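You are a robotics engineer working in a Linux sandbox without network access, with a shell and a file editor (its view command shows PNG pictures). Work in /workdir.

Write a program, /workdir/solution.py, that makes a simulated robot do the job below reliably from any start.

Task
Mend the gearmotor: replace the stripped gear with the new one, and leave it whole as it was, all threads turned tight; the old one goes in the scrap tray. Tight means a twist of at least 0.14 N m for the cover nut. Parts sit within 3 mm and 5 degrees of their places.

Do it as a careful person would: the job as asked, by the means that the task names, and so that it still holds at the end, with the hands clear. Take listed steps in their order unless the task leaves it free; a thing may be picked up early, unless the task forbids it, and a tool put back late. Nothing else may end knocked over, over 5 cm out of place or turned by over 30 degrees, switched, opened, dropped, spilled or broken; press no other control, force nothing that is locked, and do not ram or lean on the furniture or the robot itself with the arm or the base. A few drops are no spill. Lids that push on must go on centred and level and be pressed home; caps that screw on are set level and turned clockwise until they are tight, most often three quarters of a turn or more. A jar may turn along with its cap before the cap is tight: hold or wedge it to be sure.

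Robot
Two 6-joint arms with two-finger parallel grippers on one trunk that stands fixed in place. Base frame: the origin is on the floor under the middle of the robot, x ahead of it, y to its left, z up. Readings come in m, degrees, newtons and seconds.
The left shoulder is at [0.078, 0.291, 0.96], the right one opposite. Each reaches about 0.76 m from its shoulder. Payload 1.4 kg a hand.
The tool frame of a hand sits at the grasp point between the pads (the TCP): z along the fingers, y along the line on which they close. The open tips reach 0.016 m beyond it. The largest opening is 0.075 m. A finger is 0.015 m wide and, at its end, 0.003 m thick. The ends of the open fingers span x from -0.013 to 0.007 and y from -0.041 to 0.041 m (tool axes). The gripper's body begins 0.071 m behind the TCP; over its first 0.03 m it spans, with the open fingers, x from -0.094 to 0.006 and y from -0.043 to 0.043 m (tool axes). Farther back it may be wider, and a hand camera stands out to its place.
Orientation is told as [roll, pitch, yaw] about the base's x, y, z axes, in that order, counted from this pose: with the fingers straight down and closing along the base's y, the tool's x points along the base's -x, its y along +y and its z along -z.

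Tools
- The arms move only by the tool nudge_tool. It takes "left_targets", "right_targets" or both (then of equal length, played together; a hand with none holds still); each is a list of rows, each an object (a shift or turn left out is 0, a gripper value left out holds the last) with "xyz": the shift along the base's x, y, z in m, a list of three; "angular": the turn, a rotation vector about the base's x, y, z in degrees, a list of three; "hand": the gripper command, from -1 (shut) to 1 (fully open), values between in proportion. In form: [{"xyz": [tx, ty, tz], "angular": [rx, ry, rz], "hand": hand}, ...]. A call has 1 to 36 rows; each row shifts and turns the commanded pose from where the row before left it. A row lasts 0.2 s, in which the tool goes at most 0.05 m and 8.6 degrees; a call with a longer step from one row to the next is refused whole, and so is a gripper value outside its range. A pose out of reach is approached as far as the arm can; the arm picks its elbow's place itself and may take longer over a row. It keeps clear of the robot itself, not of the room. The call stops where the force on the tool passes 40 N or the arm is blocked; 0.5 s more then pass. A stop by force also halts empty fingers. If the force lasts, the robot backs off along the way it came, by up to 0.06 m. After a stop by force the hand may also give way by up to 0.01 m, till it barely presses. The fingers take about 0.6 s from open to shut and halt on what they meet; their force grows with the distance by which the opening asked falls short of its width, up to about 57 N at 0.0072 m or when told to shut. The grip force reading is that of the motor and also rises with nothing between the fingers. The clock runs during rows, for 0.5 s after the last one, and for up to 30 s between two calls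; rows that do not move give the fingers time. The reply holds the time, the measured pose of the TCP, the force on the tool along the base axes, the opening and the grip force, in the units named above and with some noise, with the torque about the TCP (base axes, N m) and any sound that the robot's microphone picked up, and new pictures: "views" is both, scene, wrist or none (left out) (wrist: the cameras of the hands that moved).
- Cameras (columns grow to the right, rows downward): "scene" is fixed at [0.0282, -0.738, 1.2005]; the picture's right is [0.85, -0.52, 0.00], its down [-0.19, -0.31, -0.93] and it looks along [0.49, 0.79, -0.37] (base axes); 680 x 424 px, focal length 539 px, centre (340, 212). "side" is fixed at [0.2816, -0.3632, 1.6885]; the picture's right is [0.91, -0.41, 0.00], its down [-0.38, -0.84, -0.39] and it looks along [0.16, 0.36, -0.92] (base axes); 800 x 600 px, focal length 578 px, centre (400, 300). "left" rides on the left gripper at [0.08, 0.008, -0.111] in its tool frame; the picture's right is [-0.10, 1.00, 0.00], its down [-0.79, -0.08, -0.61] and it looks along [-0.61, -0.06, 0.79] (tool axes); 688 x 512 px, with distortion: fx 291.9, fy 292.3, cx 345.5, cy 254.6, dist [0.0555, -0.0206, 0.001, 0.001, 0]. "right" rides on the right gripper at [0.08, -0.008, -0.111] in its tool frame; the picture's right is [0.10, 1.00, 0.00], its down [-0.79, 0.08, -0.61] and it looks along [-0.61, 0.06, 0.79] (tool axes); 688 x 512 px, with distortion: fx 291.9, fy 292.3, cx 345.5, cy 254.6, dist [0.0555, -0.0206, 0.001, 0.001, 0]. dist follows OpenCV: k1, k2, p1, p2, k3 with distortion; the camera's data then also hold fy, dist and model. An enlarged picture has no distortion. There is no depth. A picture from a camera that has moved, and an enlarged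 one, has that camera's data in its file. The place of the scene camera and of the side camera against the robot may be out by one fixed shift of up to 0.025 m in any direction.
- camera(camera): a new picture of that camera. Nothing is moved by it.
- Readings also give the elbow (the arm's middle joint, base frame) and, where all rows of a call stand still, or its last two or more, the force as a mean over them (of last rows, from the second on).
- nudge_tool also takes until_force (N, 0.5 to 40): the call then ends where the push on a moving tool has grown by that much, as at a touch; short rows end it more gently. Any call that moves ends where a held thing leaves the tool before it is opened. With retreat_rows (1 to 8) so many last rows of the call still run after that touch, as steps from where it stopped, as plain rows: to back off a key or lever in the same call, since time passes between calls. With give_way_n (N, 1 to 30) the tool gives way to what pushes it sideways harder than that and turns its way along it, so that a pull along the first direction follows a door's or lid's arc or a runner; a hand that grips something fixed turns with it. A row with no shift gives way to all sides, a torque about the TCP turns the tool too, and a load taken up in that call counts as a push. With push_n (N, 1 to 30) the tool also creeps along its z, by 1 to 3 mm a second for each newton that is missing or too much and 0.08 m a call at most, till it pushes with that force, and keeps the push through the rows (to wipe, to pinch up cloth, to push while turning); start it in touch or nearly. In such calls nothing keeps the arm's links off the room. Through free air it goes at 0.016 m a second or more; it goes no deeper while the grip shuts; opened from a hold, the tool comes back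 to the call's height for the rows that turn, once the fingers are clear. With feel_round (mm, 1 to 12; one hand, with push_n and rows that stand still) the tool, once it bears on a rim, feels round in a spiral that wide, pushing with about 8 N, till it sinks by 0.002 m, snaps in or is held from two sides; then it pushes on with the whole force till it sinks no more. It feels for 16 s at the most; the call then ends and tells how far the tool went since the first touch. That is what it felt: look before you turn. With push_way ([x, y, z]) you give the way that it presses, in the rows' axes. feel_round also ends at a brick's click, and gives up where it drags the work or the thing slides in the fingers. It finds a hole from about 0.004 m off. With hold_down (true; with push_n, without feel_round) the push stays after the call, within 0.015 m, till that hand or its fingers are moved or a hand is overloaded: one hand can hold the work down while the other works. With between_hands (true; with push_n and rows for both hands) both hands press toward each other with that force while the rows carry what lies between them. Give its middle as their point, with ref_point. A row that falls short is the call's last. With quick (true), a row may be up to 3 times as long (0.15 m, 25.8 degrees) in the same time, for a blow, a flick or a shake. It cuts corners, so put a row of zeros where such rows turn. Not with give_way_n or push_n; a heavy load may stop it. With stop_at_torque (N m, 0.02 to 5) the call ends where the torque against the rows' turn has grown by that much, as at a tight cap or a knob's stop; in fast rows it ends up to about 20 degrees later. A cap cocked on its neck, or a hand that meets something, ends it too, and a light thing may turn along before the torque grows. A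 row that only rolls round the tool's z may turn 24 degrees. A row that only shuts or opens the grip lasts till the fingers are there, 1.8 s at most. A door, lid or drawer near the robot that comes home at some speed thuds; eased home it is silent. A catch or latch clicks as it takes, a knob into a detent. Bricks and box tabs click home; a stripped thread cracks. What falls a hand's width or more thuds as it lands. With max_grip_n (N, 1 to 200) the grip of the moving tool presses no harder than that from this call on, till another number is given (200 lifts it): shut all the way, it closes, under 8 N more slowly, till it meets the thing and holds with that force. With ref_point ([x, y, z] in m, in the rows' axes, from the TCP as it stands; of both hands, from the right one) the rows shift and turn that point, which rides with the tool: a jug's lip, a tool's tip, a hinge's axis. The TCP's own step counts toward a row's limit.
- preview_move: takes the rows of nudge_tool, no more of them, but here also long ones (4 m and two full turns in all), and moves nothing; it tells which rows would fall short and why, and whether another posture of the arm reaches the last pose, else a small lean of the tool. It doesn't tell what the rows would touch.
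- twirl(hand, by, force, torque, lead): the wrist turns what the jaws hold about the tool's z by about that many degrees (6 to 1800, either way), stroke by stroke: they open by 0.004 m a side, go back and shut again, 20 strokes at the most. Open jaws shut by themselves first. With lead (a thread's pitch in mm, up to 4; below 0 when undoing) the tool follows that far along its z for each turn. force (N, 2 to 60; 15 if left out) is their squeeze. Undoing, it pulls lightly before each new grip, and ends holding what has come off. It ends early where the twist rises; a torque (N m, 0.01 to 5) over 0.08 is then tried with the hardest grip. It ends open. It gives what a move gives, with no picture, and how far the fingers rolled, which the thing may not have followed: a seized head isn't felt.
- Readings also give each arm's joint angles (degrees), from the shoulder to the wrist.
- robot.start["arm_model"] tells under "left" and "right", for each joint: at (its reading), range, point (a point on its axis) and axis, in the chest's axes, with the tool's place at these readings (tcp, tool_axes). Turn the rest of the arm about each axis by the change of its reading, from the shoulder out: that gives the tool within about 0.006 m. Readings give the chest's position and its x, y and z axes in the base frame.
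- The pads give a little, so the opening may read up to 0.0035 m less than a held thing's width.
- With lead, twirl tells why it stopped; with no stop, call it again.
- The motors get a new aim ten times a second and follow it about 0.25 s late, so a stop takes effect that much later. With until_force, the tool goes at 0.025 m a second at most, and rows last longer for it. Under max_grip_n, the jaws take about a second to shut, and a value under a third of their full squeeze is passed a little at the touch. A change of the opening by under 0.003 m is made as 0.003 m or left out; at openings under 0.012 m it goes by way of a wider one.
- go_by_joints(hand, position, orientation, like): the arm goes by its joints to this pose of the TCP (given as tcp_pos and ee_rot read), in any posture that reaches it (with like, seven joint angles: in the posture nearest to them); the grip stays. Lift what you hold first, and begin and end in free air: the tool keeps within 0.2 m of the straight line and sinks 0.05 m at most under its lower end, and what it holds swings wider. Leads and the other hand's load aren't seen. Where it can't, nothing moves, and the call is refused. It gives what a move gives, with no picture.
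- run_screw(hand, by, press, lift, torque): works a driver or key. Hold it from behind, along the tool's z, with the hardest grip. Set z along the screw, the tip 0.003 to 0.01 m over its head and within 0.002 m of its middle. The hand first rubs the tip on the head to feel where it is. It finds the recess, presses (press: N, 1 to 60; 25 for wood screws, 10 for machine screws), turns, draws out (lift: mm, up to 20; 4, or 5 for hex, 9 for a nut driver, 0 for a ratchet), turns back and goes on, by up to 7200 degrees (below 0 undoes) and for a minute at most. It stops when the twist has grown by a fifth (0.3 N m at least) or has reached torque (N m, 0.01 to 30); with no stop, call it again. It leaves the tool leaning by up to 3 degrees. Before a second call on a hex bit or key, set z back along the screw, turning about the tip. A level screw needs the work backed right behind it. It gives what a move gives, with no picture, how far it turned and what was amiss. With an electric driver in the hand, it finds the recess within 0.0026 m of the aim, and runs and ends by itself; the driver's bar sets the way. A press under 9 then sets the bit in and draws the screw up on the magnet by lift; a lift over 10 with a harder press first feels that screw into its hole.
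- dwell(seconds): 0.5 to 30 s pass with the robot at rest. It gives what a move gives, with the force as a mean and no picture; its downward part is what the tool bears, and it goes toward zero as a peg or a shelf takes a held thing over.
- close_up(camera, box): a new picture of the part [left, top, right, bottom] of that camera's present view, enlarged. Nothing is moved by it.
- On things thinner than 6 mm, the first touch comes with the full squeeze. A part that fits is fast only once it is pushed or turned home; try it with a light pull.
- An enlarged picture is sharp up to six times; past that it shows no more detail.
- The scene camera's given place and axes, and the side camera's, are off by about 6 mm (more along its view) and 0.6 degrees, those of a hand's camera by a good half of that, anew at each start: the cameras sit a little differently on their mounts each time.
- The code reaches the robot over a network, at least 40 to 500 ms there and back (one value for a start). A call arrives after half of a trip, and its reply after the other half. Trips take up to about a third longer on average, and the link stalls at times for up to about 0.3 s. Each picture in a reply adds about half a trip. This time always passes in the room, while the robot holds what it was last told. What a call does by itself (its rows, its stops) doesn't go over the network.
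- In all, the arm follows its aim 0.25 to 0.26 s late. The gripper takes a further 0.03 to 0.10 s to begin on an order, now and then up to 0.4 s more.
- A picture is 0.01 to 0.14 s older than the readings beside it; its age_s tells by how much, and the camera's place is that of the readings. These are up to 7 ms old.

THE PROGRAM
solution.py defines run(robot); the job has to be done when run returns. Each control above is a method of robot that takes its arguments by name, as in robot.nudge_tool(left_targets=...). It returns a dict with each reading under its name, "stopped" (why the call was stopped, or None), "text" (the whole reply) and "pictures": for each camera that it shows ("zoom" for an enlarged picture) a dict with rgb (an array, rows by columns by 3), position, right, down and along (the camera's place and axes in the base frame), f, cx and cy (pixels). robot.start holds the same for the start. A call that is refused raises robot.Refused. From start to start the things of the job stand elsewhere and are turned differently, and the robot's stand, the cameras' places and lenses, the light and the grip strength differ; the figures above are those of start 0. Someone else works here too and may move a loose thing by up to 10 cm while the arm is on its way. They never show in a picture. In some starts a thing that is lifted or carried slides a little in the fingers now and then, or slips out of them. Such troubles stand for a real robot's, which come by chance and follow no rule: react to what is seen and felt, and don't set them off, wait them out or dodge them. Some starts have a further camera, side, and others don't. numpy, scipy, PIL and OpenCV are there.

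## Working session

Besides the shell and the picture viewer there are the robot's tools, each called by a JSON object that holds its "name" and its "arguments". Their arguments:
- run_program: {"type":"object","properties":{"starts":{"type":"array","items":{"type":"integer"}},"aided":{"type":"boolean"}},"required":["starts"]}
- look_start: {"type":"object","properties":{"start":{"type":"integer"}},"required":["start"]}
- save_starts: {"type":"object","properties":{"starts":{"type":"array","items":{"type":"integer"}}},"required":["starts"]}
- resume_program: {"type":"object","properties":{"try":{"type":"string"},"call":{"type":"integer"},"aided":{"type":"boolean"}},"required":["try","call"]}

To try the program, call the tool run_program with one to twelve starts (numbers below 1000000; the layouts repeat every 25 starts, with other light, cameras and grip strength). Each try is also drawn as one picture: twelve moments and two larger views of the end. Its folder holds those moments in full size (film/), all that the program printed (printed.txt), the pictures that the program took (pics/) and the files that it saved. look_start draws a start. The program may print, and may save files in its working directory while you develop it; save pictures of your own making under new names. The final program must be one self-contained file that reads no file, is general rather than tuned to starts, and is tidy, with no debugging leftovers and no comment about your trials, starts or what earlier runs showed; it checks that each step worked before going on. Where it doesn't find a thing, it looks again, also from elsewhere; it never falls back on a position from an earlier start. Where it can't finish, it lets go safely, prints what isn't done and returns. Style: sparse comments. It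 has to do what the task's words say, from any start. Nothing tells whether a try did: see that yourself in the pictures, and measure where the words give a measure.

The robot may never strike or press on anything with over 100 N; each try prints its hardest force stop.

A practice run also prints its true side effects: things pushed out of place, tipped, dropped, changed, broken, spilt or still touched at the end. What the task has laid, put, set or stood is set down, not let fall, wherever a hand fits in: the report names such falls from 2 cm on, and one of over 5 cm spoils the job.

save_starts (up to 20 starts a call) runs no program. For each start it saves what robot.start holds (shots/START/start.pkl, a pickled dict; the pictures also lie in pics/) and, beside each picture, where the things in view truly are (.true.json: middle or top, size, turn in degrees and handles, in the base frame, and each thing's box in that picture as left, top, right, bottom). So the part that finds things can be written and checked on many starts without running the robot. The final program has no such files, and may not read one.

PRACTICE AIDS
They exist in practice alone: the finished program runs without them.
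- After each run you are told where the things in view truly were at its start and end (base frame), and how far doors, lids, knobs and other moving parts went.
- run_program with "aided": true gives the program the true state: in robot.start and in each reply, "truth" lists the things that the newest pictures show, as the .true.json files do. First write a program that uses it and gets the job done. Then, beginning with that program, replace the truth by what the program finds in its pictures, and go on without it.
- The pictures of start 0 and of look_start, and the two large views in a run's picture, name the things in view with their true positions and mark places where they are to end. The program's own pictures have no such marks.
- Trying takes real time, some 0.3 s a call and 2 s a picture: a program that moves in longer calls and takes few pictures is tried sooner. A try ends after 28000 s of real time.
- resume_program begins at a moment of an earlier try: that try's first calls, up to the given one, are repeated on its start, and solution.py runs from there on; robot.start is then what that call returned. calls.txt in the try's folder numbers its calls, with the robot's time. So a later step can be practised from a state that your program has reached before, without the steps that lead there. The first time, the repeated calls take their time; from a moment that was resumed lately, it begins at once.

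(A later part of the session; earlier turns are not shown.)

```bash
cd /workdir; cat dev/job.py; cat dev/full.py; cat dev/lg.sh; cat dev/use.sh
```

```text
from hands import *
# ---------------------------------------------------------------- the job

NUT_OPENING = 29.0
TIGHT = 0.22  # N m beyond the wrist's own friction


def spiral(radius, pitch=1.0, step=0.9):
    points, angle = [], 4.0
    while pitch * angle < 2 * np.pi * radius:
        r = pitch * angle / (2 * np.pi)
        points.append(rot(Z * np.degrees(angle)) @ X * r)
        angle += min(step / r, 1.0)
    return points


class Job(Hands):
    """Fitting parts, turning nuts, and the order of it all."""

    def mount(self, arm):
        """Thread the held gear or cover onto its pin and lower it onto its seat."""
        part, scene = arm.held, self.scene
        G, entry = self.way(arm, part, scene.motor @ part.home, arm.hold)[1], part.entry

        def at(height, aside=0.0, turn=0.0):
            return shifted(G, Z * height + aside) @ pose(part.bore, rot(Z * turn)) @ pose(-part.bore) @ inv(arm.hold)

        def height():
            return (apply(arm.load, part.bore) - G[:3, 3])[2]

        def waggle(level, swings):
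            """Press to under a level, turning to and fro ever more, till the part sinks that far."""
            for by in swings:
                turns = by * np.sin(np.linspace(0, 2 * np.pi, 20 * bool(by)))
                arm.follow(arm.line(arm.tool, at(level), 20) + [at(level, 0, turn) for turn in turns] + [at(level - 3)])
                self.st(arm, f'waggle {level:.1f} by {by}: {height():.1f}')  # dev
                if height() < level + (0.5 if level > 0 else 5):
                    return
            raise Trouble(f'the {part.name} would not go down')

        self.travel(arm, at(entry + 11))
        for radius in (0, 3, 4, 4, 5):
            if radius > 3:
                arm.place(at(entry + 9), 9)
            if radius != 3:
                self.check_hold(arm)
            steps = arm.glide(at(entry - 0.5), 4.5)
            arm.follow(arm.line(arm.tool, steps[0], 50) + steps[1:] + [at(entry - 3), at(entry - 5), at(entry - 7)])
            self.st(arm, f'pushed {height() - entry:.1f}')  # dev
            if radius and height() > entry - 3.5:
                arm.follow([at(entry - 4.5, aside) for aside in spiral(radius)] + [at(entry - 4.5), at(entry - 7)])
                self.st(arm, f'spiral {height() - entry:.1f}')  # dev
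            if height() < entry - 3.5:
                break
            if not radius:  # the touch tells the part's true height, and so its distance from the camera
                sight = arm.hold[:3, 3] - arm.camera[:3, 3]
                arm.hold = shifted(arm.hold, sight * 0.7 * np.clip(entry - height(), -3, 3) / (arm.tool[2, :3] @ sight))
        else:
            raise Trouble(f'the {part.name} would not go onto its pin')
        if part is scene.cover:
            waggle(STUD_TOP - POST_TOP - 4, (0, 1, 2, 3))
        waggle(-1, (0, 0.5, 1) if part is scene.cover else (0, 6, 12))
        part.seated = True
        arm.open(part.width + 11)
        arm.go(shifted(arm.tool, 22 * Z))
        self.scene.sight(arm, self.look(arm, part, scene.where(part), 'seated'), part, scene.where(part), (1, 1, 2, 1, 1, 1))  # dev

    # Nuts

    def at_nut(self, nut, hold, heading, rise):
        return shifted(turned(self.scene.motor @ nut.home, heading), Z * rise) @ inv(hold)

    def arc(self, arm, nut, hold, end, rise, lead=0.0, step=20.0):
        """Steps round a stud, from the hand's present heading to another one."""
        out = yaw_of(arm.tips - arm.chain.base)
        by = end - out - wrap(yaw_of((arm.tool @ hold)[:3, 0]) - out)
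        share = np.linspace(0, 1, int(abs(by) / step) + 2)[1:]
        share = 0.75 * share + 0.125 * (1 - np.cos(np.pi * share))
        return [self.at_nut(nut, hold, end - (1 - s) * by, rise + lead * s * by / 360) for s in share]

    def circle(self, arm, nut, hold, rise, ends):
        """Come over a stud and look at the motor from the middle and both ends of the stroke."""
        self.use(arm)
        self.travel(arm, self.at_nut(nut, hold, np.mean(self.stroke(arm, nut, hold)), rise), exact=False,
                    opening=NUT_OPENING if arm.held is None else None)
        self.scene.fix(arm, [arm.look()])
        for end in ends:
            arm.follow(self.arc(arm, nut, hold, self.stroke(arm, nut, hold)[end], rise), quick=True)
            self.scene.fix(arm, [arm.look()])
        low, high = self.stroke(arm, nut, hold)
        print('   stroke', arm.side, round(angle_between(hold[2, :3], -Z)), round(low), round(high))  # dev
        if high - low < 40:
            raise Trouble(f'the {nut.name} is out of reach')
        return low, high

    def regrip(self, arm, nut, hold, heading):
        steps = self.arc(arm, nut, hold, heading, nut.rise)
        arm.follow([NUT_OPENING] + steps + [shifted(steps[-1], 0.2 * Z), 0.0], quick=True, rest=0)
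        self.confirm(arm, nut)

    def comes_off(self, arm, nut, hold, heading):
        """Pull lightly on the gripped nut."""
        raised = self.at_nut(nut, hold, heading, nut.rise + 15)
        arm.go(raised, 45)
        self.st(arm, f'pulled, short by {arm.miss(raised)[2]:.1f}')  # dev
        self.confirm(arm, nut)
        if arm.miss(raised)[2] < 5.5:
            return True
        arm.go(self.at_nut(nut, hold, heading, nut.rise), 75, rest=0)
        return False

    def unscrew(self, arm, nut, hold):
        low, high = self.circle(arm, nut, hold, 25, (1, 0))
        arm.place(self.at_nut(nut, hold, low, nut.rise))
        for _ in range(int(3600 / (high - low))):
            self.regrip(arm, nut, hold, low)
            arm.follow(self.arc(arm, nut, hold, high, nut.rise, THREAD), quick=True, rest=0)
            nut.rise = min(nut.rise + THREAD * (high - low) / 360, THREAD_START)
            self.st(arm, f'rise {nut.rise:.2f}')  # dev
            if nut.rise > THREAD_START - THREAD and self.comes_off(arm, nut, hold, high):
                return self.lift(arm, nut, arm.tool @ hold)
        raise Trouble(f'the {nut.name} would not come off')

    def start_nut(self, arm):
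        """Set the held nut on its stud and turn it till the thread holds it."""
        nut = arm.held
        low, high = self.circle(arm, nut, arm.hold, nut.entry + 13, (0,))
        for radius in (0, 2.5, 3, 4):
            steps = self.arc(arm, nut, arm.hold, high, nut.entry + 11)
            arm.follow(steps + arm.glide(steps[-1])[1:], quick=True, rest=0)
            self.check_hold(arm)
            steps = arm.glide(self.at_nut(nut, arm.hold, high, nut.entry - 0.5), 4.5)
            steps += [shifted(steps[-1], -depth * Z) for depth in (2.5, 4.5, 6)]
            steps += [shifted(steps[-1], aside) for aside in spiral(radius)] + steps[-1:]
            arm.follow(arm.line(arm.tool, steps[0], 50) + steps[1:])
            self.st(arm, f'pushed {radius}')  # dev
            arm.follow(self.arc(arm, nut, arm.hold, low, nut.entry - 6.5, step=15), quick=True)
            self.st(arm, 'turned')  # dev
            nut.rise = THREAD_START - THREAD * (high - low) / 360
            if not self.comes_off(arm, nut, arm.hold, low):
                nut.seated, arm.held = True, None
                return low, high
        raise Trouble(f'the {nut.name} would not take its thread')

    def run_down(self, arm, nut, hold, low, high):
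        """Turn a started nut down, stroke by stroke, till it is tight."""
        for _ in range(int(4000 / (high - low))):
            self.regrip(arm, nut, hold, high)
            steps = self.arc(arm, nut, hold, low, nut.rise - 0.5, THREAD, 20 if nut.rise > 1.5 else 12)
            try:
                arm.follow(steps, quick=True, rest=0, stop_at_torque=0.1)
                nut.rise, resists = max(nut.rise - THREAD * (high - low) / 360, -0.5), arm.torque[2] > 0.15
            except Trouble:
                resists = True
            self.st(arm, f'rise {nut.rise:.2f} {resists}')  # dev
            if (resists or nut.rise <= -0.5) and self.nip(arm, nut, hold, low, min(high, (low + high) / 2 + 45)):
                arm.open(NUT_OPENING)
                arm.go(shifted(arm.tool, 25 * Z))
                self.scene.sight(arm, self.look(arm, nut, self.scene.motor @ nut.home, 'tight'), nut, self.scene.motor @ nut.home, (0.3, 0.3, 3, 0.5, 0.5, 1))  # dev
                nut.rise = 0.0
                return
        raise Trouble(f'the {nut.name} would not come tight')

    def nip(self, arm, nut, hold, low, high):
        """Turn the nut on in small steps, weighing the twist against that of the empty hand. Tells if it got tight."""
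        def creep(heading):
            arm.follow([self.at_nut(nut, hold, heading + left, nut.rise) for left in (2.5, 0)], rest=2)
            return arm.torque[2]

        arm.open(NUT_OPENING)
        arm.follow(self.arc(arm, nut, hold, high, nut.rise), quick=True, rest=0)
        idle, twists = np.mean([creep(high - step) for step in (5, 10, 15)]), []
        arm.follow([0.0], rest=0)
        for heading in np.arange(high - 20, low - 1, -5):
            twists.append(creep(heading) - idle)
            self.st(arm, f'   nip {heading:.0f} idle {idle:.2f} twist {twists[-1]:.2f}')  # dev
            if not arm.grips(nut) or len(twists) > 3 and max(twists) < 0.07:
                return False
            if len(twists) > 1 and np.mean(twists[-2:]) > TIGHT:
                return True
        return sum(twist > 0.8 * TIGHT for twist in twists) > 3

    # The steps. Each can be begun again from wherever its part has got to.

    def grab(self, arm, part, hold):
        (self.unscrew if part.seated and part in self.scene.nuts else self.take)(arm, part, hold)

    def best(self, part, T):
        mark, arm, hold = self.choose(part, [T])
        if mark <= 0:
            raise Trouble(f'the {part.name} can\'t be reached')
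        return arm, hold

    def stage(self, part, goal):
        """Set a part on a free place from which it can be taken to a goal."""
        here = self.scene.where(part)
        first = self.best(part, here)
        second = first if np.allclose(here, goal) else self.best(part, goal)
        part.berth = self.spot(part, [first, second], goal[:3, 3]) if part.berth is None else part.berth
        self.grab(first[0], part, first[1])
        self.put_aside(first[0], [first, second], goal[:3, 3])

    def fetch(self, part, goal):
        """Take a part in a hold that also serves at the goal."""
        mark, arm, hold = self.choose(part, [self.scene.where(part), goal])
        if not part.square or mark < max(0.01, self.choose(part, [goal])[0] / 2):
            self.stage(part, goal)
            _, arm, hold = self.choose(part, [part.T, goal])
        self.take(arm, part, hold)
        return arm, hold

    def remove(self, part):
        if part.seated or not part.square:
            self.stage(part, self.scene.motor @ part.home)

    def scrap(self, part):
        scene, tray = self.scene, self.scene.tray
        if tray.T is None:
            self.find(tray)
        arm, _ = self.fetch(part, shifted(tray.T, 4 * Z))
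        for _ in range(2):
            mark, T = self.spy(arm, self.hover(arm, shifted(tray.T, 4 * Z)), tray)
            print('   tray', round(mark, 2), None if T is None else untwist(inv(tray.T) @ T))  # dev
            if mark < 0.5:
                tray.last, tray.T = tray.T, None
                raise Trouble('the scrap tray is not where it was')
            moved = norm((T - tray.T)[:3, 3])
            self.locate(tray, T)
            if moved < 20:
                break
        if self.way(arm, part, shifted(tray.T, 4 * Z), arm.hold)[0] <= 0:
            raise Trouble('the scrap tray is out of reach')
        self.set_down(arm, shifted(tray.T, 4 * Z))
        if abs(part.T[2, 3] - arm.tips[2] + 30 + part.height) > 8:
            raise Trouble(f'the {part.name} did not reach the floor of the tray')
        scene.sight(arm, self.look(arm, part, part.T, 'scrapped'), part, part.T, (3, 3, 2, 1, 1, 1))  # dev

    def refit(self, part):
        if not part.seated:
            self.mount(self.fetch(part, self.scene.motor @ part.home)[0])

    def fasten(self, nut):
        home = self.scene.motor @ nut.home
        if nut.seated:
            arm, hold = self.best(nut, home)
            low, high = self.circle(arm, nut, hold, 25, (0, 1))
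            arm.place(self.at_nut(nut, hold, high, nut.rise))
        else:
            arm, hold = self.fetch(nut, home)
            low, high = self.start_nut(arm)
        self.run_down(arm, nut, hold, low, high)

    def recover(self, part):
        """Get the hand clear after a mishap, and the part into a known place."""
        arm = self.busy
        if arm.held is not None and not arm.grips(part):
            part.last, arm.held = arm.load, None
        if arm.held is None:
            if part.T is not None and not part.seated:
                part.last, part.T = part.T, None
            arm.open(max(arm.width, part.width + 11))
        arm.go(self.aloft(arm, shifted(arm.tool, 20 * Z)), 40)
        if arm.held is not None:
            self.put_aside(arm, [(arm, arm.hold)], arm.load[:3, 3])
        if self.scene.where(part) is None:
            self.find(part)

    def insist(self, step, part):
        print(f'== {step.__name__} {part.name} at {self.busy and self.busy.reply["time"]}')  # dev
        for attempt in range(8):
            try:
                if attempt:
                    self.recover(part)
                return step(part)
            except Trouble as trouble:
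                print(f'Trouble: {trouble}.')
        raise Lost(f'the {part.name} could not be dealt with')

    def plan(self):
        scene = self.scene
        steps = [(self.remove, part) for part in (*scene.nuts, scene.cover, *scene.gears[::-1])] + [(self.scrap, scene.old)]
        return steps + [(self.refit, part) for part in (scene.new, *scene.gears, scene.cover)] + [(self.fasten, nut) for nut in scene.nuts]

    def prepare(self):
        scene, home = self.scene, self.scene.cover.home
        self.survey()
        scene.cover.berth = self.spot(scene.cover, [self.best(scene.cover, scene.motor @ home)], scene.motor[:3, 3])

    def withdraw(self):
        """Set down whatever is held, and take the hand away."""
        arm = self.busy
        if arm is not None:
            if arm.held is not None and arm.grips(arm.held):
                self.put_aside(arm, [(arm, arm.hold)], arm.load[:3, 3])
            arm.open(max(arm.width, NUT_OPENING))
            self.use(None)


def run(robot):
    job = Job(robot)
    todo = job.plan()
    try:
        job.prepare()
        while todo:
            job.insist(*todo[0])
            todo.pop(0)
    except (Lost, Trouble, robot.Refused) as trouble:
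        print(f'Stopped: {trouble}. Not done:', ', '.join(f'{step.__name__} the {part.name}' for step, part in todo))
    try:
        job.withdraw()
    except (Trouble, robot.Refused) as trouble:
        print(f'The hand is not clear: {trouble}.')
"""Runs the job with logs, and saves the state after each step so that a try can be resumed."""
import job
from job import *
import pickle,traceback,time,os,json
np.set_printoptions(suppress=True,linewidth=220,precision=2,legacy='1.25')
class Counted:
    def __init__(s,robot,n=0): s.robot,s.n,s.start,s.Refused=robot,n,robot.start,robot.Refused
    def __getattr__(s,k):
        f=getattr(s.robot,k)
        def g(**a): s.n+=1; return f(**a)
        return g
def dump(h,name):
    keep=[(a.robot,a.reply) for a in h.arms]; r=h.robot; h.robot=None; w=[a.whole.image for a in h.arms]; cells=h.scene.cells; h.scene.cells=None
    for a in h.arms: a.robot=a.reply=a.whole.image=None
    pickle.dump(h,open(name,'wb'))
    for a,(x,y),im in zip(h.arms,keep,w): a.robot,a.reply,a.whole.image=x,y,im
    h.robot=r; h.scene.cells=cells
def restore(robot,path):
    o=pickle.load(open('/workdir/runs/'+path,'rb')); h=Job.__new__(Job); h.robot=robot; sc=h.scene=Scene(); h.arms=[]; h.busy=None
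    for k in('motor','mat','low','terrain'): setattr(sc,k,getattr(o.scene,k))
    P={p.name:p for p in sc.parts}
    for p in o.scene.parts:
        for k in('seated','T','last','berth','rise','square','decoys'): setattr(P[p.name],k,getattr(p,k))
    for b in o.arms:
        a=Arm.__new__(Arm); a.__dict__.update(b.__dict__); a.robot=robot; a.note(robot.start); a.held=b.held and P[b.held.name]; h.arms.append(a)
        if b is o.busy: h.busy=a
    return h
def dump_shots():
    for s in SHOTS:
        for v in s['views']: v.image=None
    pickle.dump(dict(log=LOG,shots=SHOTS),open('log.pkl','wb'))
def run(robot,state=None,first=0,last=99):
    robot=Counted(robot); t0=time.time()
    h=Job(robot) if state is None else restore(robot,state); todo=h.plan()
    try:
        if state is None: h.prepare()
        for k in range(first,min(last+1,len(todo))):
            dump(h,f'state{k}.pkl'); print(f'STEP {k} call {robot.n} real {time.time()-t0:.0f}',flush=True)
            h.insist(*todo[k])
        print('DONE')
    except Exception: traceback.print_exc(file=__import__('sys').stdout)
    try: h.withdraw()
    except Exception: traceback.print_exc(file=__import__('sys').stdout)
    dump_shots()
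    print('\n'*3+'.'*1500)
#!/bin/bash
# usage: lg.sh run from to [all]
f=/workdir/runs/$1/printed.txt
sed -n "/^STEP $2 /,/^STEP $3 /p" $f | grep -v 'sight .* met 0\.[0-3]' | { if [ "$4" = all ]; then cat; else grep -v '^   \(fix\|shot\|choose\|bare\)'; fi; } | grep -v ' rise [0-9.]* \(False \)\?\[' | sed 's/ T \[\([^]]*\)\]/ T[\1]/; s/  */ /g; s/"[a-z]* joints allow[^"]*", //' | cut -c1-${W:-200} | grep -v '^\.\.\.'
#!/bin/bash
cat > /workdir/solution.py <<EOT
import sys
sys.path.insert(0,'/workdir/dev')
from $1 import run
EOT
```

```bash
cd /workdir; ls runs | tail -8; head -80 runs/027_start6/printed.txt | cut -c1-220
```

```text
024_start23
024_start6
025_start0
026_start0
027_start0
027_start16
027_start23
027_start6
   anchor left True [  82.76    7.77 -111.8 ]
   anchor right False [ 75.46  -8.94 -98.2 ]
   anchor right False
   anchor right False
   anchor right False
   fix left True  0.88 maha 2.4 dtool [ 1.21 -4.25  1.34] [-0.55 -0.08  0.02] [-38.  15.  83.  75.  90.   0.]
   fix left True  0.9 maha 0.5 dtool [-0.45  0.86 -0.32] [ 0.16  0.12 -0.09] [-15.  31.  66.  75.  90.  -0.]
   fix left True  0.86 maha 1.8 dtool [-0.28 -0.23  0.23] [ 0.26 -0.14 -0.15] [15. 15. 82. 75. 90. -0.]
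   fix left True  0.72 maha 3.1 dtool [-1.27  0.14  0.71] [ 0.41 -0.21 -0.08] [50.  1. 98. 73. 90. -0.]
   fix left True  0.86 maha 1.4 dtool [-0.48  0.52  0.5 ] [-0.04  0.09  0.21] [ 25.  -3. 102.  73.  90.  -0.]
motor [505.6 230.  740. ] -89.0628474657874
   fix left True  0.94 maha 1.5 dtool [-1.39  0.08 -0.34] [-0.13 -0.05  0.02] [-11.  43.  59.  54.  94.  66.]
   shot 0 search new gear
   fix left True  0.88 maha 2.0 dtool [-0.81 -0.59  0.13] [-0.01 -0.03  0.01] [-23.  49.  48.  59.  94.  67.]
   shot 1 search new gear
   found scrap tray [406.12   3.76  -0.  ] tilt 0.0
   sight new gear met 0.08 colour 0.97 d [-1.33  0.52 -0.75 -0.16 -0.53 -0.  ]
   sight new gear met 0.54 colour 0.85 d [ 3.2  -0.56  2.25  0.53  0.46  0.  ]
   sight new gear met 0.36 colour 0.68 d [-8.76  3.02 -2.54 -1.46 -2.23 -0.  ]
   sight new gear met 0.38 colour 0.79 d [ 6.85 -1.56  3.96  0.62  1.94  0.  ]
   sight new gear met 0.14 colour 0.95 d [-4.42  5.91 -0.19 -0.39 -0.65  0.  ]
   sight new gear met 0.19 colour 0.75 d [-0.99 -2.97 -0.43  1.28 -1.05  0.  ]
   sight new gear met 0.36 colour 0.83 d [ 4.56 -2.2   3.17  0.87  1.82  0.  ]
   sight new gear met 0.16 colour 0.93 d [-2.84  5.99 -0.99 -0.77 -1.41 -0.  ]
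   sight new gear met 0.07 colour 0.85 d [ -4.42 -10.55   0.62   4.17  -1.88   0.01]
   sight new gear met 0.35 colour 0.91 d [ 4.29 -1.    3.96 -0.08  1.58  0.  ]
   sight new gear met 0.12 colour 0.91 d [-1.9   4.83 -1.44 -1.42 -1.1  -0.  ]
   sight new gear met 0.25 colour 0.87 d [ 0.08 -0.14  0.04 -0.12  0.03  0.  ]
   sight new gear met 0.62 colour 0.57 d [ 2.23  1.13  1.16 -0.02  1.86  0.  ]
   sight new gear met 0.55 colour 0.64 d [ 1.47 -0.22  1.23 -0.    1.3  -0.  ]
   sight new gear met 0.6 colour 0.87 d [ 6.49 -2.34  0.67 -0.85  3.35  0.  ]
   sight new gear met 0.96 colour 0.86 d [ 1.73 -0.29  1.39 -0.63  0.18 -0.  ]
   sight new gear met 0.27 colour 0.88 d [-1.81 -9.84  2.52  3.4  -0.73 -0.  ]
   sight new gear met 0.0 colour 0.99 d [-0.  0.  0.  0.  0.  0.]
   sight new gear met 0.36 colour 0.85 d [-1.9  -2.54  2.19  0.58 -2.04 -0.  ]
   sight new gear met 0.43 colour 0.4 d [-7.19 -4.59 -0.92  3.51 -3.99  0.  ]
   found new gear [11.47 71.96  1.39] tilt 0.7
   choose cover l0:1.70 l0:1.70 l10:1.65 l10:1.64 l20:1.59 l20:1.43 l30:1.54 l40:1.49
STEP 0 call 45 real 158
== remove first nut at 64.0
   choose first nut l0:0.45 l10:1.70 l20:1.45 l30:1.15 l40:0.85
   fix left True  0.81 maha 5.1 dtool [-1.08 -2.09 -1.38] [ 0.27  0.36 -0.1 ] [ 3. 43. 67. 61. 90.  2.]
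   fix left True  0.93 maha 4.1 dtool [ 0.01 -1.42 -0.04] [-0.15 -0.54 -0.29] [   5.   43.   65.   74.  100. -109.]
   fix left True  0.85 maha 2.2 dtool [-0.1   0.97  1.53] [ 0.04 -0.38  0.11] [  2.  44.  65.  76.  82. 114.]
   stroke left 10 -111 114
   88.4 l rise 0.50 [-100.51    0.64  106.01] w 18.6 F [-0.4  0.8  0.3] T [ 0.05  0.27 -0.05] 
   96.0 l rise 1.00 [-98.25   0.88 105.  ] w 18.9 F [-4.  -0.5 -0.4] T [ 0.07 -0.09 -0.05] 
  103.5 l rise 1.50 [-98.65   1.45 105.9 ] w 18.6 F [ 1.1 -0.3  0.7] T [ 0.05  0.1  -0.03] 
  111.2 l rise 2.00 [-99.83   0.59 105.09] w 18.9 F [-4.7 -0.8 -0.7] T [ 0.13 -0.19 -0.02] 
  118.7 l rise 2.50 [-98.91   1.5  105.5 ] w 18.3 F [ 2.3 -0.5  0.8] T [ 0.05  0.24 -0.06] 
  126.3 l rise 3.00 [-99.53   1.01 105.98] w 18.6 F [-4.9 -0.3 -0.5] T [ 0.11 -0.2  -0.03] 
  133.8 l rise 3.50 [-98.54   1.52 106.3 ] w 18.6 F [1.  0.3 1.4] T [ 0.01  0.24 -0.04] 
  141.6 l rise 4.00 [-99.82   0.99 106.78] w 18.6 F [-5.8  0.1  0.4] T [ 0.06 -0.25  0.02] 
  149.1 l rise 4.50 [-98.63   1.51 106.9 ] w 18.6 F [ 2.6  0.1 -0.3] T [-0.03  0.3  -0.06] 
  150.6 l pulled, short by 16.1 [-99.01   0.13 107.78] w 18.6 F [-1.6 -0.1 -9.2] T [-0.05 -0.02 -0.04] 
  159.3 l rise 4.80 [-98.28   1.72 106.69] w 18.6 F [-0.4  0.7 -0.1] T [ 0.02  0.03 -0.04] 
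  160.7 l pulled, short by 5.1 [-97.85   1.18 119.08] w 18.6 F [-0.1  0.4  0.1] T [ 0.04 -0.01  0.  ] 
  162.5 l drawn [-97.44   3.81 125.53] w 18.6 F [-0.9 -0.6 -0.8] T [-0.03 -0.04  0.  ] 
   fix left True  0.82 maha 2.7 dtool [-1.89 -0.85  0.59] [ 0.03  0.28 -0.15] [13. 38. 75. 58. 89. 12.]
   shot 2 hover first nut
   bare 1.0 0 of 69
  174.5 l down 5 [-170.69  -28.19   -1.93] w 18.9 F [ 0.2 -0.5  3.3] T [ 0.04  0.01 -0.02] 
STEP 1 call 83 real 488
== remove second nut at 177.8
   choose second nut l0:-0.05 l10:1.40 l20:1.15 l30:0.95 l40:0.75
   fix left True  0.85 maha 1.9 dtool [-0.16  0.76 -1.74] [0.1  0.13 0.23] [-20.  51.  52.  66.  91.  -2.]
   fix left True  0.85 maha 2.2 dtool [-0.27 -1.97  0.58] [-0.09 -0.19 -0.13] [ -19.   53.   48.   82.  101. -104.]
   fix left True  0.86 maha 2.5 dtool [0.79 1.93 0.14] [ 0.3  -0.18  0.18] [-21.  53.  48.  81.  81.  99.]
   stroke left 10 -121 84
  202.1 l rise 0.46 [ 95.75   1.59 104.58] w 18.6 F [ 2.7 -0.2  1.7] T [ 0.18  0.14 -0.04] 
  209.3 l rise 0.91 [ 96.61   1.86 105.79] w 18.6 F [ 3.7 -0.1  0.9] T [ 0.16  0.29 -0.07] 
  216.4 l rise 1.37 [ 97.     2.13 105.17] w 18.6 F [ 4.1 -1.9  1.5] T [ 0.11  0.23 -0.04] 
  223.7 l rise 1.82 [ 96.39   2.17 105.76] w 18.6 F [ 3.6 -1.1  1. ] T [ 0.09  0.14 -0.02] 
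  230.9 l rise 2.28 [ 96.89   1.33 104.55] w 18.6 F [-4.5 -0.2  0.1] T [-0.03 -0.08  0.  ] 
  237.9 l rise 2.73 [ 98.03   1.33 106.05] w 18.9 F [-1.   0.   0.5] T [ 0.02 -0.03 -0.04] 
  245.0 l rise 3.19 [ 97.5    1.51 105.35] w 18.9 F [ 1.2 -1.1  0.5] T [ 0.03  0.01 -0.02] 
  252.2 l rise 3.64 [ 97.8    1.56 106.85] w 18.6 F [ 1.  -1.1  0.7] T [ 0.14  0.13 -0.04] 
  259.4 l rise 4.10 [ 96.92   1.47 105.14] w 18.6 F [-4.7  1.3  0.1] T [-0.03 -0.02 -0.05] 
  261.1 l pulled, short by 17.0 [ 96.65   0.69 106.51] w 18.6 F [-1.2  0.7 -6.3] T [-0.02 -0.02 -0.04] 
  269.0 l rise 4.56 [ 96.89   1.48 105.94] w 18.6 F [-3.7  0.9  0. ] T [ 0.05  0.03 -0.01] 
```

```bash
cd /workdir; grep -n 'STEP\|Trouble\|Lost\|DONE' runs/027_start16/printed.txt | cut -c1-200; ls runs/027_start6 runs/027_start6/pics | head -80
```

```text
32:STEP 0 call 45 real 138
60:Trouble: the right arm fell short.
62:Trouble: the right arm fell short.
67:STEP 1 call 102 real 523
92:STEP 2 call 145 real 885
108:STEP 3 call 162 real 955
121:STEP 4 call 177 real 1013
134:STEP 5 call 192 real 1076
147:STEP 6 call 207 real 1150
160:STEP 7 call 222 real 1226
177:STEP 8 call 239 real 1320
185:Trouble: the new gear is not where it was.
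200:Trouble: the new gear is not where it was.
215:Trouble: the fingers missed the new gear.
230:Trouble: the fingers missed the new gear.
246:Trouble: stopped in row 2 (right hand): the held thing left the tool; the commanded pose is now the measured one.
262:Trouble: stopped in row 2 (right hand): the held thing left the tool; the commanded pose is now the measured one.
295:Trouble: the fingers missed the new gear.
322:Trouble: the fingers missed the new gear.
328:    raise Lost(f'the {part.name} could not be dealt with')
329:arm.Lost: the new gear could not be dealt with
runs/027_start6:
calls.txt
film
film.png
log.pkl
pics
printed.txt
solution.py
state0.pkl
state1.pkl
state2.pkl
state3.pkl
state4.pkl
state5.pkl
state6.pkl
state7.pkl

runs/027_start6/pics:
000_left.json
000_left.png
000_right.json
000_right.png
000_scene.json
000_scene.png
000_side.json
000_side.png
008_left.json
008_left.png
009_zoom.json
009_zoom.png
011_left.json
011_left.png
012_zoom.json
012_zoom.png
015_left.json
015_left.png
016_zoom.json
016_zoom.png
018_left.json
018_left.png
019_zoom.json
019_zoom.png
022_left.json
022_left.png
023_zoom.json
023_zoom.png
025_right.json
025_right.png
027_zoom.json
027_zoom.png
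029_right.json
029_right.png
030_zoom.json
030_zoom.png
033_right.json
033_right.png
034_zoom.json
034_zoom.png
036_right.json
036_right.png
037_zoom.json
037_zoom.png
040_right.json
040_right.png
041_zoom.json
041_zoom.png
043_right.json
043_right.png
046_right.json
046_right.png
048_right.json
048_right.png
052_left.json
052_left.png
055_left.json
055_left.png
058_left.json
058_left.png
060_left.json
060_left.png
```

```bash
cd /workdir; python - <<'E'
import cv2,numpy as np
r='runs/027_start6/pics/'
n=['025_right','029_right','033_right','036_right','040_right','043_right','046_right','048_right','027_zoom','030_zoom','034_zoom','037_zoom']
ims=[cv2.resize(cv2.imread(r+k+'.png'),(480,357)) for k in n]
cv2.imwrite('/tmp/m1.png',np.vstack([np.hstack(ims[i:i+4]) for i in range(0,12,4)]))
E
sed -n 55,67p runs/027_start16/printed.txt | cut -c1-420; sed -n 177,330p runs/027_start16/printed.txt | cut -c1-200
```

```text
  146.1 r pulled, short by 14.3 [-98.22  -1.07 110.75] w 18.5 F [-1.7  0.2 -3.9] T [ 0.06 -0.15 -0.03] 
  152.3 r rise 4.80 [-99.33  -1.45 109.11] w 18.9 F [-0.5  0.6 -0.8] T [-0.03 -0.02 -0.01] 
  153.5 r pulled, short by 1.3 [-99.02   1.56 123.73] w 18.9 F [2.7 1.3 0.7] T [0.03 0.01 0.02] 
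  154.8 r drawn [-102.74    3.83  129.11] w 18.9 F [-3.6 -0.4 -0.6] T [ 0.01 -0.06 -0.01] 
   follow: ['time: 156.0', "right joints allow a turn about the tool's z of: [0.0, -30.0]"] q [ 12.98  61.49  25.96  75.34 110.97 -82.06] cmd [ 12.92  63.33  22.71  87.13 110.95 -82.08] [-40.19  -9.9   -9.75]
Trouble: the right arm fell short.
   follow: ['time: 161.8', "right joints allow a turn about the tool's z of: [90.0, -150.0]"] q [23.31 36.59 78.26 39.15 92.72 24.97] cmd [26.15 49.56 53.31 54.79 82.26 23.92] [32.51  8.51  5.77]
Trouble: the right arm fell short.
   fix right True  0.92 maha 0.8 dtool [ 0.29 -0.59  1.06] [-0.1  -0.09  0.08] [29. 50. 54. 59. 77. 41.]
   shot 2 hover first nut
   bare 1.0 0 of 69
  169.9 r down 5 [-146.86  -88.67   -1.15] w 18.5 F [-2.8 -2.1  1.9] T [0.02 0.04 0.01] 
STEP 1 call 102 real 523
STEP 8 call 239 real 1320
== refit new gear at 436.5
   choose new gear r0:1.14 r10:0.91
   choose new gear r0:1.14 r10:0.91
   choose new gear r0:1.26 r10:1.57 r20:1.59 r30:1.51 r40:1.47
   fix right True  0.9 maha 4.7 dtool [ 1.13  2.24 -0.43] [ 0.   -0.24 -0.  ] [-9. 32. 85. 54. 92. 35.]
   shot 18 over new gear
   sight new gear met 0.41 colour 0.76 d [ 3.92 -2.84  2.31 -0.52 -0.01 -0.  ]
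Trouble: the new gear is not where it was.
   shot 19 search new gear
   sight new gear met 0.88 colour 0.85 d [ 2.28  1.46 17.32  8.93  9.44 -0.  ]
   sight new gear met 0.09 colour 0.61 d [ 0.53  3.66 -1.65 -2.27  4.88 -0.  ]
   sight new gear met 0.2 colour 0.67 d [ 5.1   5.23 -0.08 -4.04  0.16 -0.  ]
   found new gear [85.37 61.74 17.32] tilt 13.0
   choose new gear r0:1.26 r10:1.57 r20:1.59 r30:1.51 r40:1.47
   choose new gear r0:1.76 r10:1.98 r20:1.96 r30:1.84 r40:1.67
   choose new gear r0:1.26 r10:1.57 r20:1.59 r30:1.51 r40:1.47
   fix right True  0.87 maha 0.6 dtool [ 0.79 -0.11 -0.7 ] [-0.08 -0.09 -0.13] [-10.  42.  69.  68.  93.  34.]
   shot 20 over new gear
   sight new gear met 0.87 colour 0.75 d [-2.6   2.55 -2.29  0.13  0.18 -0.  ]
   fix right True  0.93 maha 1.7 dtool [1.5  0.56 0.59] [ 0.09 -0.4  -0.09] [-10.  47.  80.  52.  93.  34.]
   shot 21 over new gear
   sight new gear met 0.08 colour 0.0 d [ 0.21  1.22 -0.03 -0.12 -0.01 -0.  ]
Trouble: the new gear is not where it was.
   shot 22 search new gear
   sight new gear met 0.86 colour 0.79 d [-1.63  3.88 13.66 -0.46 -0.43  0.  ]
   sight new gear met 0.12 colour 0.53 d [-5.47  1.23  0.37  1.62 -3.92  0.  ]
   sight new gear met 0.16 colour 0.64 d [ 6.3   2.43 -1.69  3.35  2.29  0.  ]
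   found new gear [ 90.27 122.25  13.66] tilt 0.6
   choose new gear r0:1.26 r10:1.57 r20:1.59 r30:1.51 r40:1.47
   choose new gear r0:1.97 r10:1.85 r20:1.80 r30:1.75 r40:1.70
   choose new gear r0:1.26 r10:1.57 r20:1.59 r30:1.51 r40:1.47
   shot 23 over new gear
   sight new gear met 0.88 colour 0.88 d [-2.78 -1.53 -1.04  0.06  0.15 -0.  ]
   shot 24 over new gear
   sight new gear met 0.86 colour 0.9 d [ 0.04  2.28 -3.77  0.12  0.06 -0.  ]
  474.3 r at new gear [ 92.46 118.75  14.7 ] w 23.7 F [-2.8  0.7  0.8] T [-0.01 -0.01 -0.01] 
  475.9 r gripped [ 91.83 120.51  15.62] w 0.0 F [ 1.  -0.2  0.2] T [0.03 0.   0.01] 
Trouble: the fingers missed the new gear.
   shot 25 search new gear
   sight new gear met 0.88 colour 0.91 d [ 1.59  2.45 14.52 -0.3  -0.05 -0.  ]
   sight new gear met 0.16 colour 0.59 d [ 7.6   0.95 -3.05  1.39  7.38  0.03]
   sight new gear met 0.2 colour 0.7 d [ 2.21 -0.92  0.29 12.32  7.49 -0.  ]
   found new gear [ 91.84 122.67  14.52] tilt 0.3
   choose new gear r0:1.26 r10:1.57 r20:1.59 r30:1.51 r40:1.47
   choose new gear r0:1.95 r10:1.85 r20:1.80 r30:1.75 r40:1.70
   choose new gear r0:1.26 r10:1.57 r20:1.59 r30:1.51 r40:1.47
   shot 26 over new gear
   sight new gear met 0.88 colour 0.88 d [-2.58  2.52 -1.85 -0.02  0.15 -0.  ]
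   shot 27 over new gear
   sight new gear met 0.83 colour 0.75 d [ 0.55 -0.71 -3.37  0.05 -0.36  0.  ]
  491.8 r at new gear [ 91.97 120.34  14.84] w 22.9 F [ 4.7 -1.5 -0.8] T [0.05 0.03 0.  ] 
  493.0 r gripped [ 92.14 120.12  16.33] w 0.0 F [ 1.  -0.4 -0.8] T [ 0.   -0.01  0.02] 
Trouble: the fingers missed the new gear.
   shot 28 search new gear
   sight new gear met 0.82 colour 0.92 d [-0.66  3.54 12.82 -0.2   0.57  0.  ]
   sight new gear met 0.14 colour 0.6 d [11.21  2.18 -3.25  2.33  7.5  -0.01]
   sight new gear met 0.13 colour 0.69 d [ 0.5   1.79 -0.48  1.77 -0.99 -0.  ]
   found new gear [ 86.97 120.39  12.82] tilt 0.6
   choose new gear r0:1.26 r10:1.57 r20:1.59 r30:1.51 r40:1.47
   choose new gear r0:1.95 r10:1.90 r20:1.80 r30:1.75 r40:1.65
   choose new gear r0:1.26 r10:1.57 r20:1.59 r30:1.51 r40:1.47
   shot 29 over new gear
   sight new gear met 0.88 colour 0.9 d [ 0.76  2.03 -0.27 -0.14 -0.35  0.  ]
   shot 30 over new gear
   sight new gear met 0.89 colour 0.87 d [-0.02  0.03 -3.91  0.05 -0.15 -0.  ]
  509.0 r at new gear [ 86.   119.06  14.75] w 22.9 F [ 2.6  0.  -0.2] T [ 0.01  0.03 -0.02] 
  510.2 r gripped [ 85.38 118.58  14.06] w 10.0 F [-1.4 -0.6  0. ] T [-0.04  0.01 -0.01] 
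   follow: ['time: 511.2', "right joints allow a turn about the tool's z of: [70.0, -170.0]", 'stopped in row 2 (right hand): the held thing left the tool; the commanded pose is now the measured one']
Trouble: stopped in row 2 (right hand): the held thing left the tool; the commanded pose is now the measured one.
   shot 31 search new gear
   sight new gear met 0.9 colour 0.92 d [ 1.29  3.74 13.91 -0.48 -0.03 -0.  ]
   sight new gear met 0.14 colour 0.5 d [-4.35 -3.    0.15  0.37  4.76 -0.  ]
   sight new gear met 0.21 colour 0.79 d [ 2.42  0.33 -0.81 13.88  6.44 -0.01]
   found new gear [ 99.66 124.25  13.91] tilt 0.5
   choose new gear r0:1.26 r10:1.57 r20:1.59 r30:1.51 r40:1.47
   choose new gear r0:1.95 r10:1.85 r20:1.80 r30:1.75 r40:1.70
   choose new gear r0:1.26 r10:1.57 r20:1.59 r30:1.51 r40:1.47
   shot 32 over new gear
   sight new gear met 0.87 colour 0.81 d [-2.49  2.37 -1.93  0.11  0.05  0.  ]
   shot 33 over new gear
   sight new gear met 0.88 colour 0.9 d [-0.06 -0.45 -3.72 -0.14 -0.32  0.  ]
  527.5 r at new gear [100.54 121.51  14.51] w 22.9 F [ 0.3 -0.2 -0.1] T [ 0.01  0.01 -0.01] 
  528.7 r gripped [100.74 121.3   14.42] w 10.0 F [ 0.3  0.7 -0.3] T [ 0.   -0.02 -0.01] 
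   follow: ['time: 529.5', "right joints allow a turn about the tool's z of: [70.0, -170.0]", 'stopped in row 2 (right hand): the held thing left the tool; the commanded pose is now the measured one']
Trouble: stopped in row 2 (right hand): the held thing left the tool; the commanded pose is now the measured one.
   fix right True  0.87 maha 1.4 dtool [-0.22 -0.38  0.66] [-0.15 -0.01  0.24] [ -6.  49.  41.  62.  89. -35.]
   shot 34 search new gear
   sight new gear met 0.12 colour 0.08 d [-4.2  -0.4  -2.33 -4.72 -3.63 -0.02]
   shot 35 search new gear
   fix right True  0.92 maha 2.1 dtool [-0.3   1.75 -0.24] [ 0.18  0.1  -0.01] [-7. 52. 40. 77. 93. 67.]
   shot 36 search new gear
   sight new gear met 0.87 colour 0.69 d [ 0.75  6.95 12.35 -0.54  0.12  0.  ]
   sight new gear met 0.87 colour 0.86 d [ 0.76  2.89 12.31 -0.67  0.06  0.  ]
   sight new gear met 0.19 colour 0.5 d [10.42 -0.59  0.48  7.14  6.58 -0.01]
   found new gear [ 92.1  121.78  12.31] tilt 0.7
   choose new gear r0:1.26 r10:1.57 r20:1.59 r30:1.51 r40:1.47
   choose new gear r0:1.95 r10:1.85 r20:1.80 r30:1.75 r40:1.70
   choose new gear r0:1.26 r10:1.57 r20:1.59 r30:1.51 r40:1.47
   shot 37 over new gear
   sight new gear met 0.89 colour 0.89 d [-4.03 -5.83  0.11  0.35 -0.06  0.  ]
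   shot 38 over new gear
   sight new gear met 0.88 colour 0.88 d [-0.27  1.39 -4.12 -0.01  0.04  0.  ]
  552.5 r at new gear [ 98.95 122.03  13.45] w 22.9 F [ 3.2 -2.2 -0.8] T [ 0.    0.02 -0.02] 
  553.7 r gripped [ 98.98 121.58  13.18] w 10.4 F [ 0.7 -0.9  0.2] T [ 0.02  0.02 -0.01] 
   fix right True  0.94 maha 4.4 dtool [ 1.09  1.72 -0.08] [-0.02 -0.2   0.16] [-19.  26.  92.  58.  92.  25.]
   shot 39 hover new gear
   bare 1.0 0 of 163
  563.4 r down 5 [170.22  51.17   6.5 ] w 10.4 F [-2.2  1.6  6.5] T [-0.1   0.04  0.01] 
   choose new gear r0:1.26 r10:1.57 r20:1.59 r30:1.51 r40:1.03
   fix right True  0.89 maha 1.9 dtool [ 0.41  0.27 -0.59] [ 0.14 -0.04 -0.29] [-14.  12. 113.  38.  77.  44.]
   shot 40 over new gear
   sight new gear met 0.91 colour 0.64 d [-0.44  0.6   8.64 -0.27 -0.67  0.  ]
   fix right True  0.85 maha 5.6 dtool [0.86 1.17 0.58] [-0.02  0.09 -0.05] [-13.  22. 123.  16.  77.  44.]
   shot 41 over new gear
   sight new gear met 0.88 colour 0.66 d [-0.26  0.03 -3.59 -0.02  0.4  -0.  ]
  574.8 r at new gear [169.41  50.39  12.95] w 23.3 F [-0.5 -0.6  0.6] T [ 0.03 -0.06 -0.01] 
  576.0 r gripped [167.65  52.85  15.16] w 0.0 F [-1.1 -0.5  0. ] T [ 0.01 -0.01  0.02] 
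Trouble: the fingers missed the new gear.
   fix right True  0.93 maha 1.1 dtool [ 0.76  0.77 -0.2 ] [ 0.16 -0.11  0.12] [-15.  46.  48.  74.  91.   0.]
   shot 42 search new gear
   sight new gear met 0.12 colour 0.67 d [ 5.78  4.72 -0.43 -1.95 -2.71  0.  ]
   sight new gear met 0.16 colour 0.66 d [ 3.28  4.58  0.01  0.23 -5.17 -0.  ]
   shot 43 search new gear
   shot 44 search new gear
   sight new gear met 0.27 colour 0.83 d [ -3.49   0.71   1.71 -18.37  11.07  -0.04]
   sight new gear met 0.15 colour 0.93 d [-0.41  6.4   0.28 -1.51  1.77  0.  ]
   sight new gear met 0.21 colour 0.84 d [ 1.55  4.3   3.68 11.11  0.03 -0.  ]
   fix right True  0.9 maha 0.7 dtool [ 0.15 -0.76  0.21] [-0.1  -0.03 -0.11] [12. 21. 88. 60. 91.  1.]
   shot 45 search new gear
   sight new gear met 0.83 colour 0.62 d [ 2.38  5.25  9.23  0.25 -1.5  -0.  ]
   sight new gear met 0.31 colour 0.62 d [-0.28  0.08 -1.09  9.14  7.49 -0.01]
   sight new gear met 0.31 colour 0.63 d [ 0.03 -0.89 -2.19  9.08  8.97 -0.03]
   found new gear [167.32  52.09   9.23] tilt 1.5
   choose new gear r0:1.26 r10:1.57 r20:1.59 r30:1.51 r40:1.47
   choose new gear r0:1.99 r10:1.94 r20:1.89 r30:1.80 r40:1.54
   choose new gear r0:1.26 r10:1.57 r20:1.59 r30:1.51 r40:1.47
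   fix right True  0.92 maha 4.3 dtool [ 1.19  1.97 -0.09] [ 0.08 -0.14  0.16] [-19.  26.  94.  54.  92.  25.]
   shot 46 over new gear
   sight new gear met 0.87 colour 0.85 d [-0.14 -2.56  1.71 -0.25  0.63  0.  ]
   fix right True  0.82 maha 0.9 dtool [ 0.47  0.02 -0.03] [-0.02 -0.03 -0.2 ] [-20.  34. 103.  38.  92.  25.]
   shot 47 over new gear
   sight new gear met 0.86 colour 0.81 d [-0.12 -0.08 -3.56 -0.26  0.49  0.  ]
  604.3 r at new gear [169.24  53.23  14.25] w 22.9 F [-2.   0.6  0. ] T [ 0.03 -0.03 -0.02] 
  605.5 r gripped [169.11  53.79  15.25] w 0.0 F [-1.1 -0.1 -0.2] T [ 0.05 -0.03 -0.02] 
Trouble: the fingers missed the new gear.
Traceback (most recent call last):
  File "/workdir/dev/full.py", line 39, in run
    h.insist(*todo[k])
    ~~~~~~~~^^^^^^^^^^
  File "/workdir/dev/job.py", line 277, in insist
    raise Lost(f'the {part.name} could not be dealt with')
arm.Lost: the new gear could not be dealt with
```

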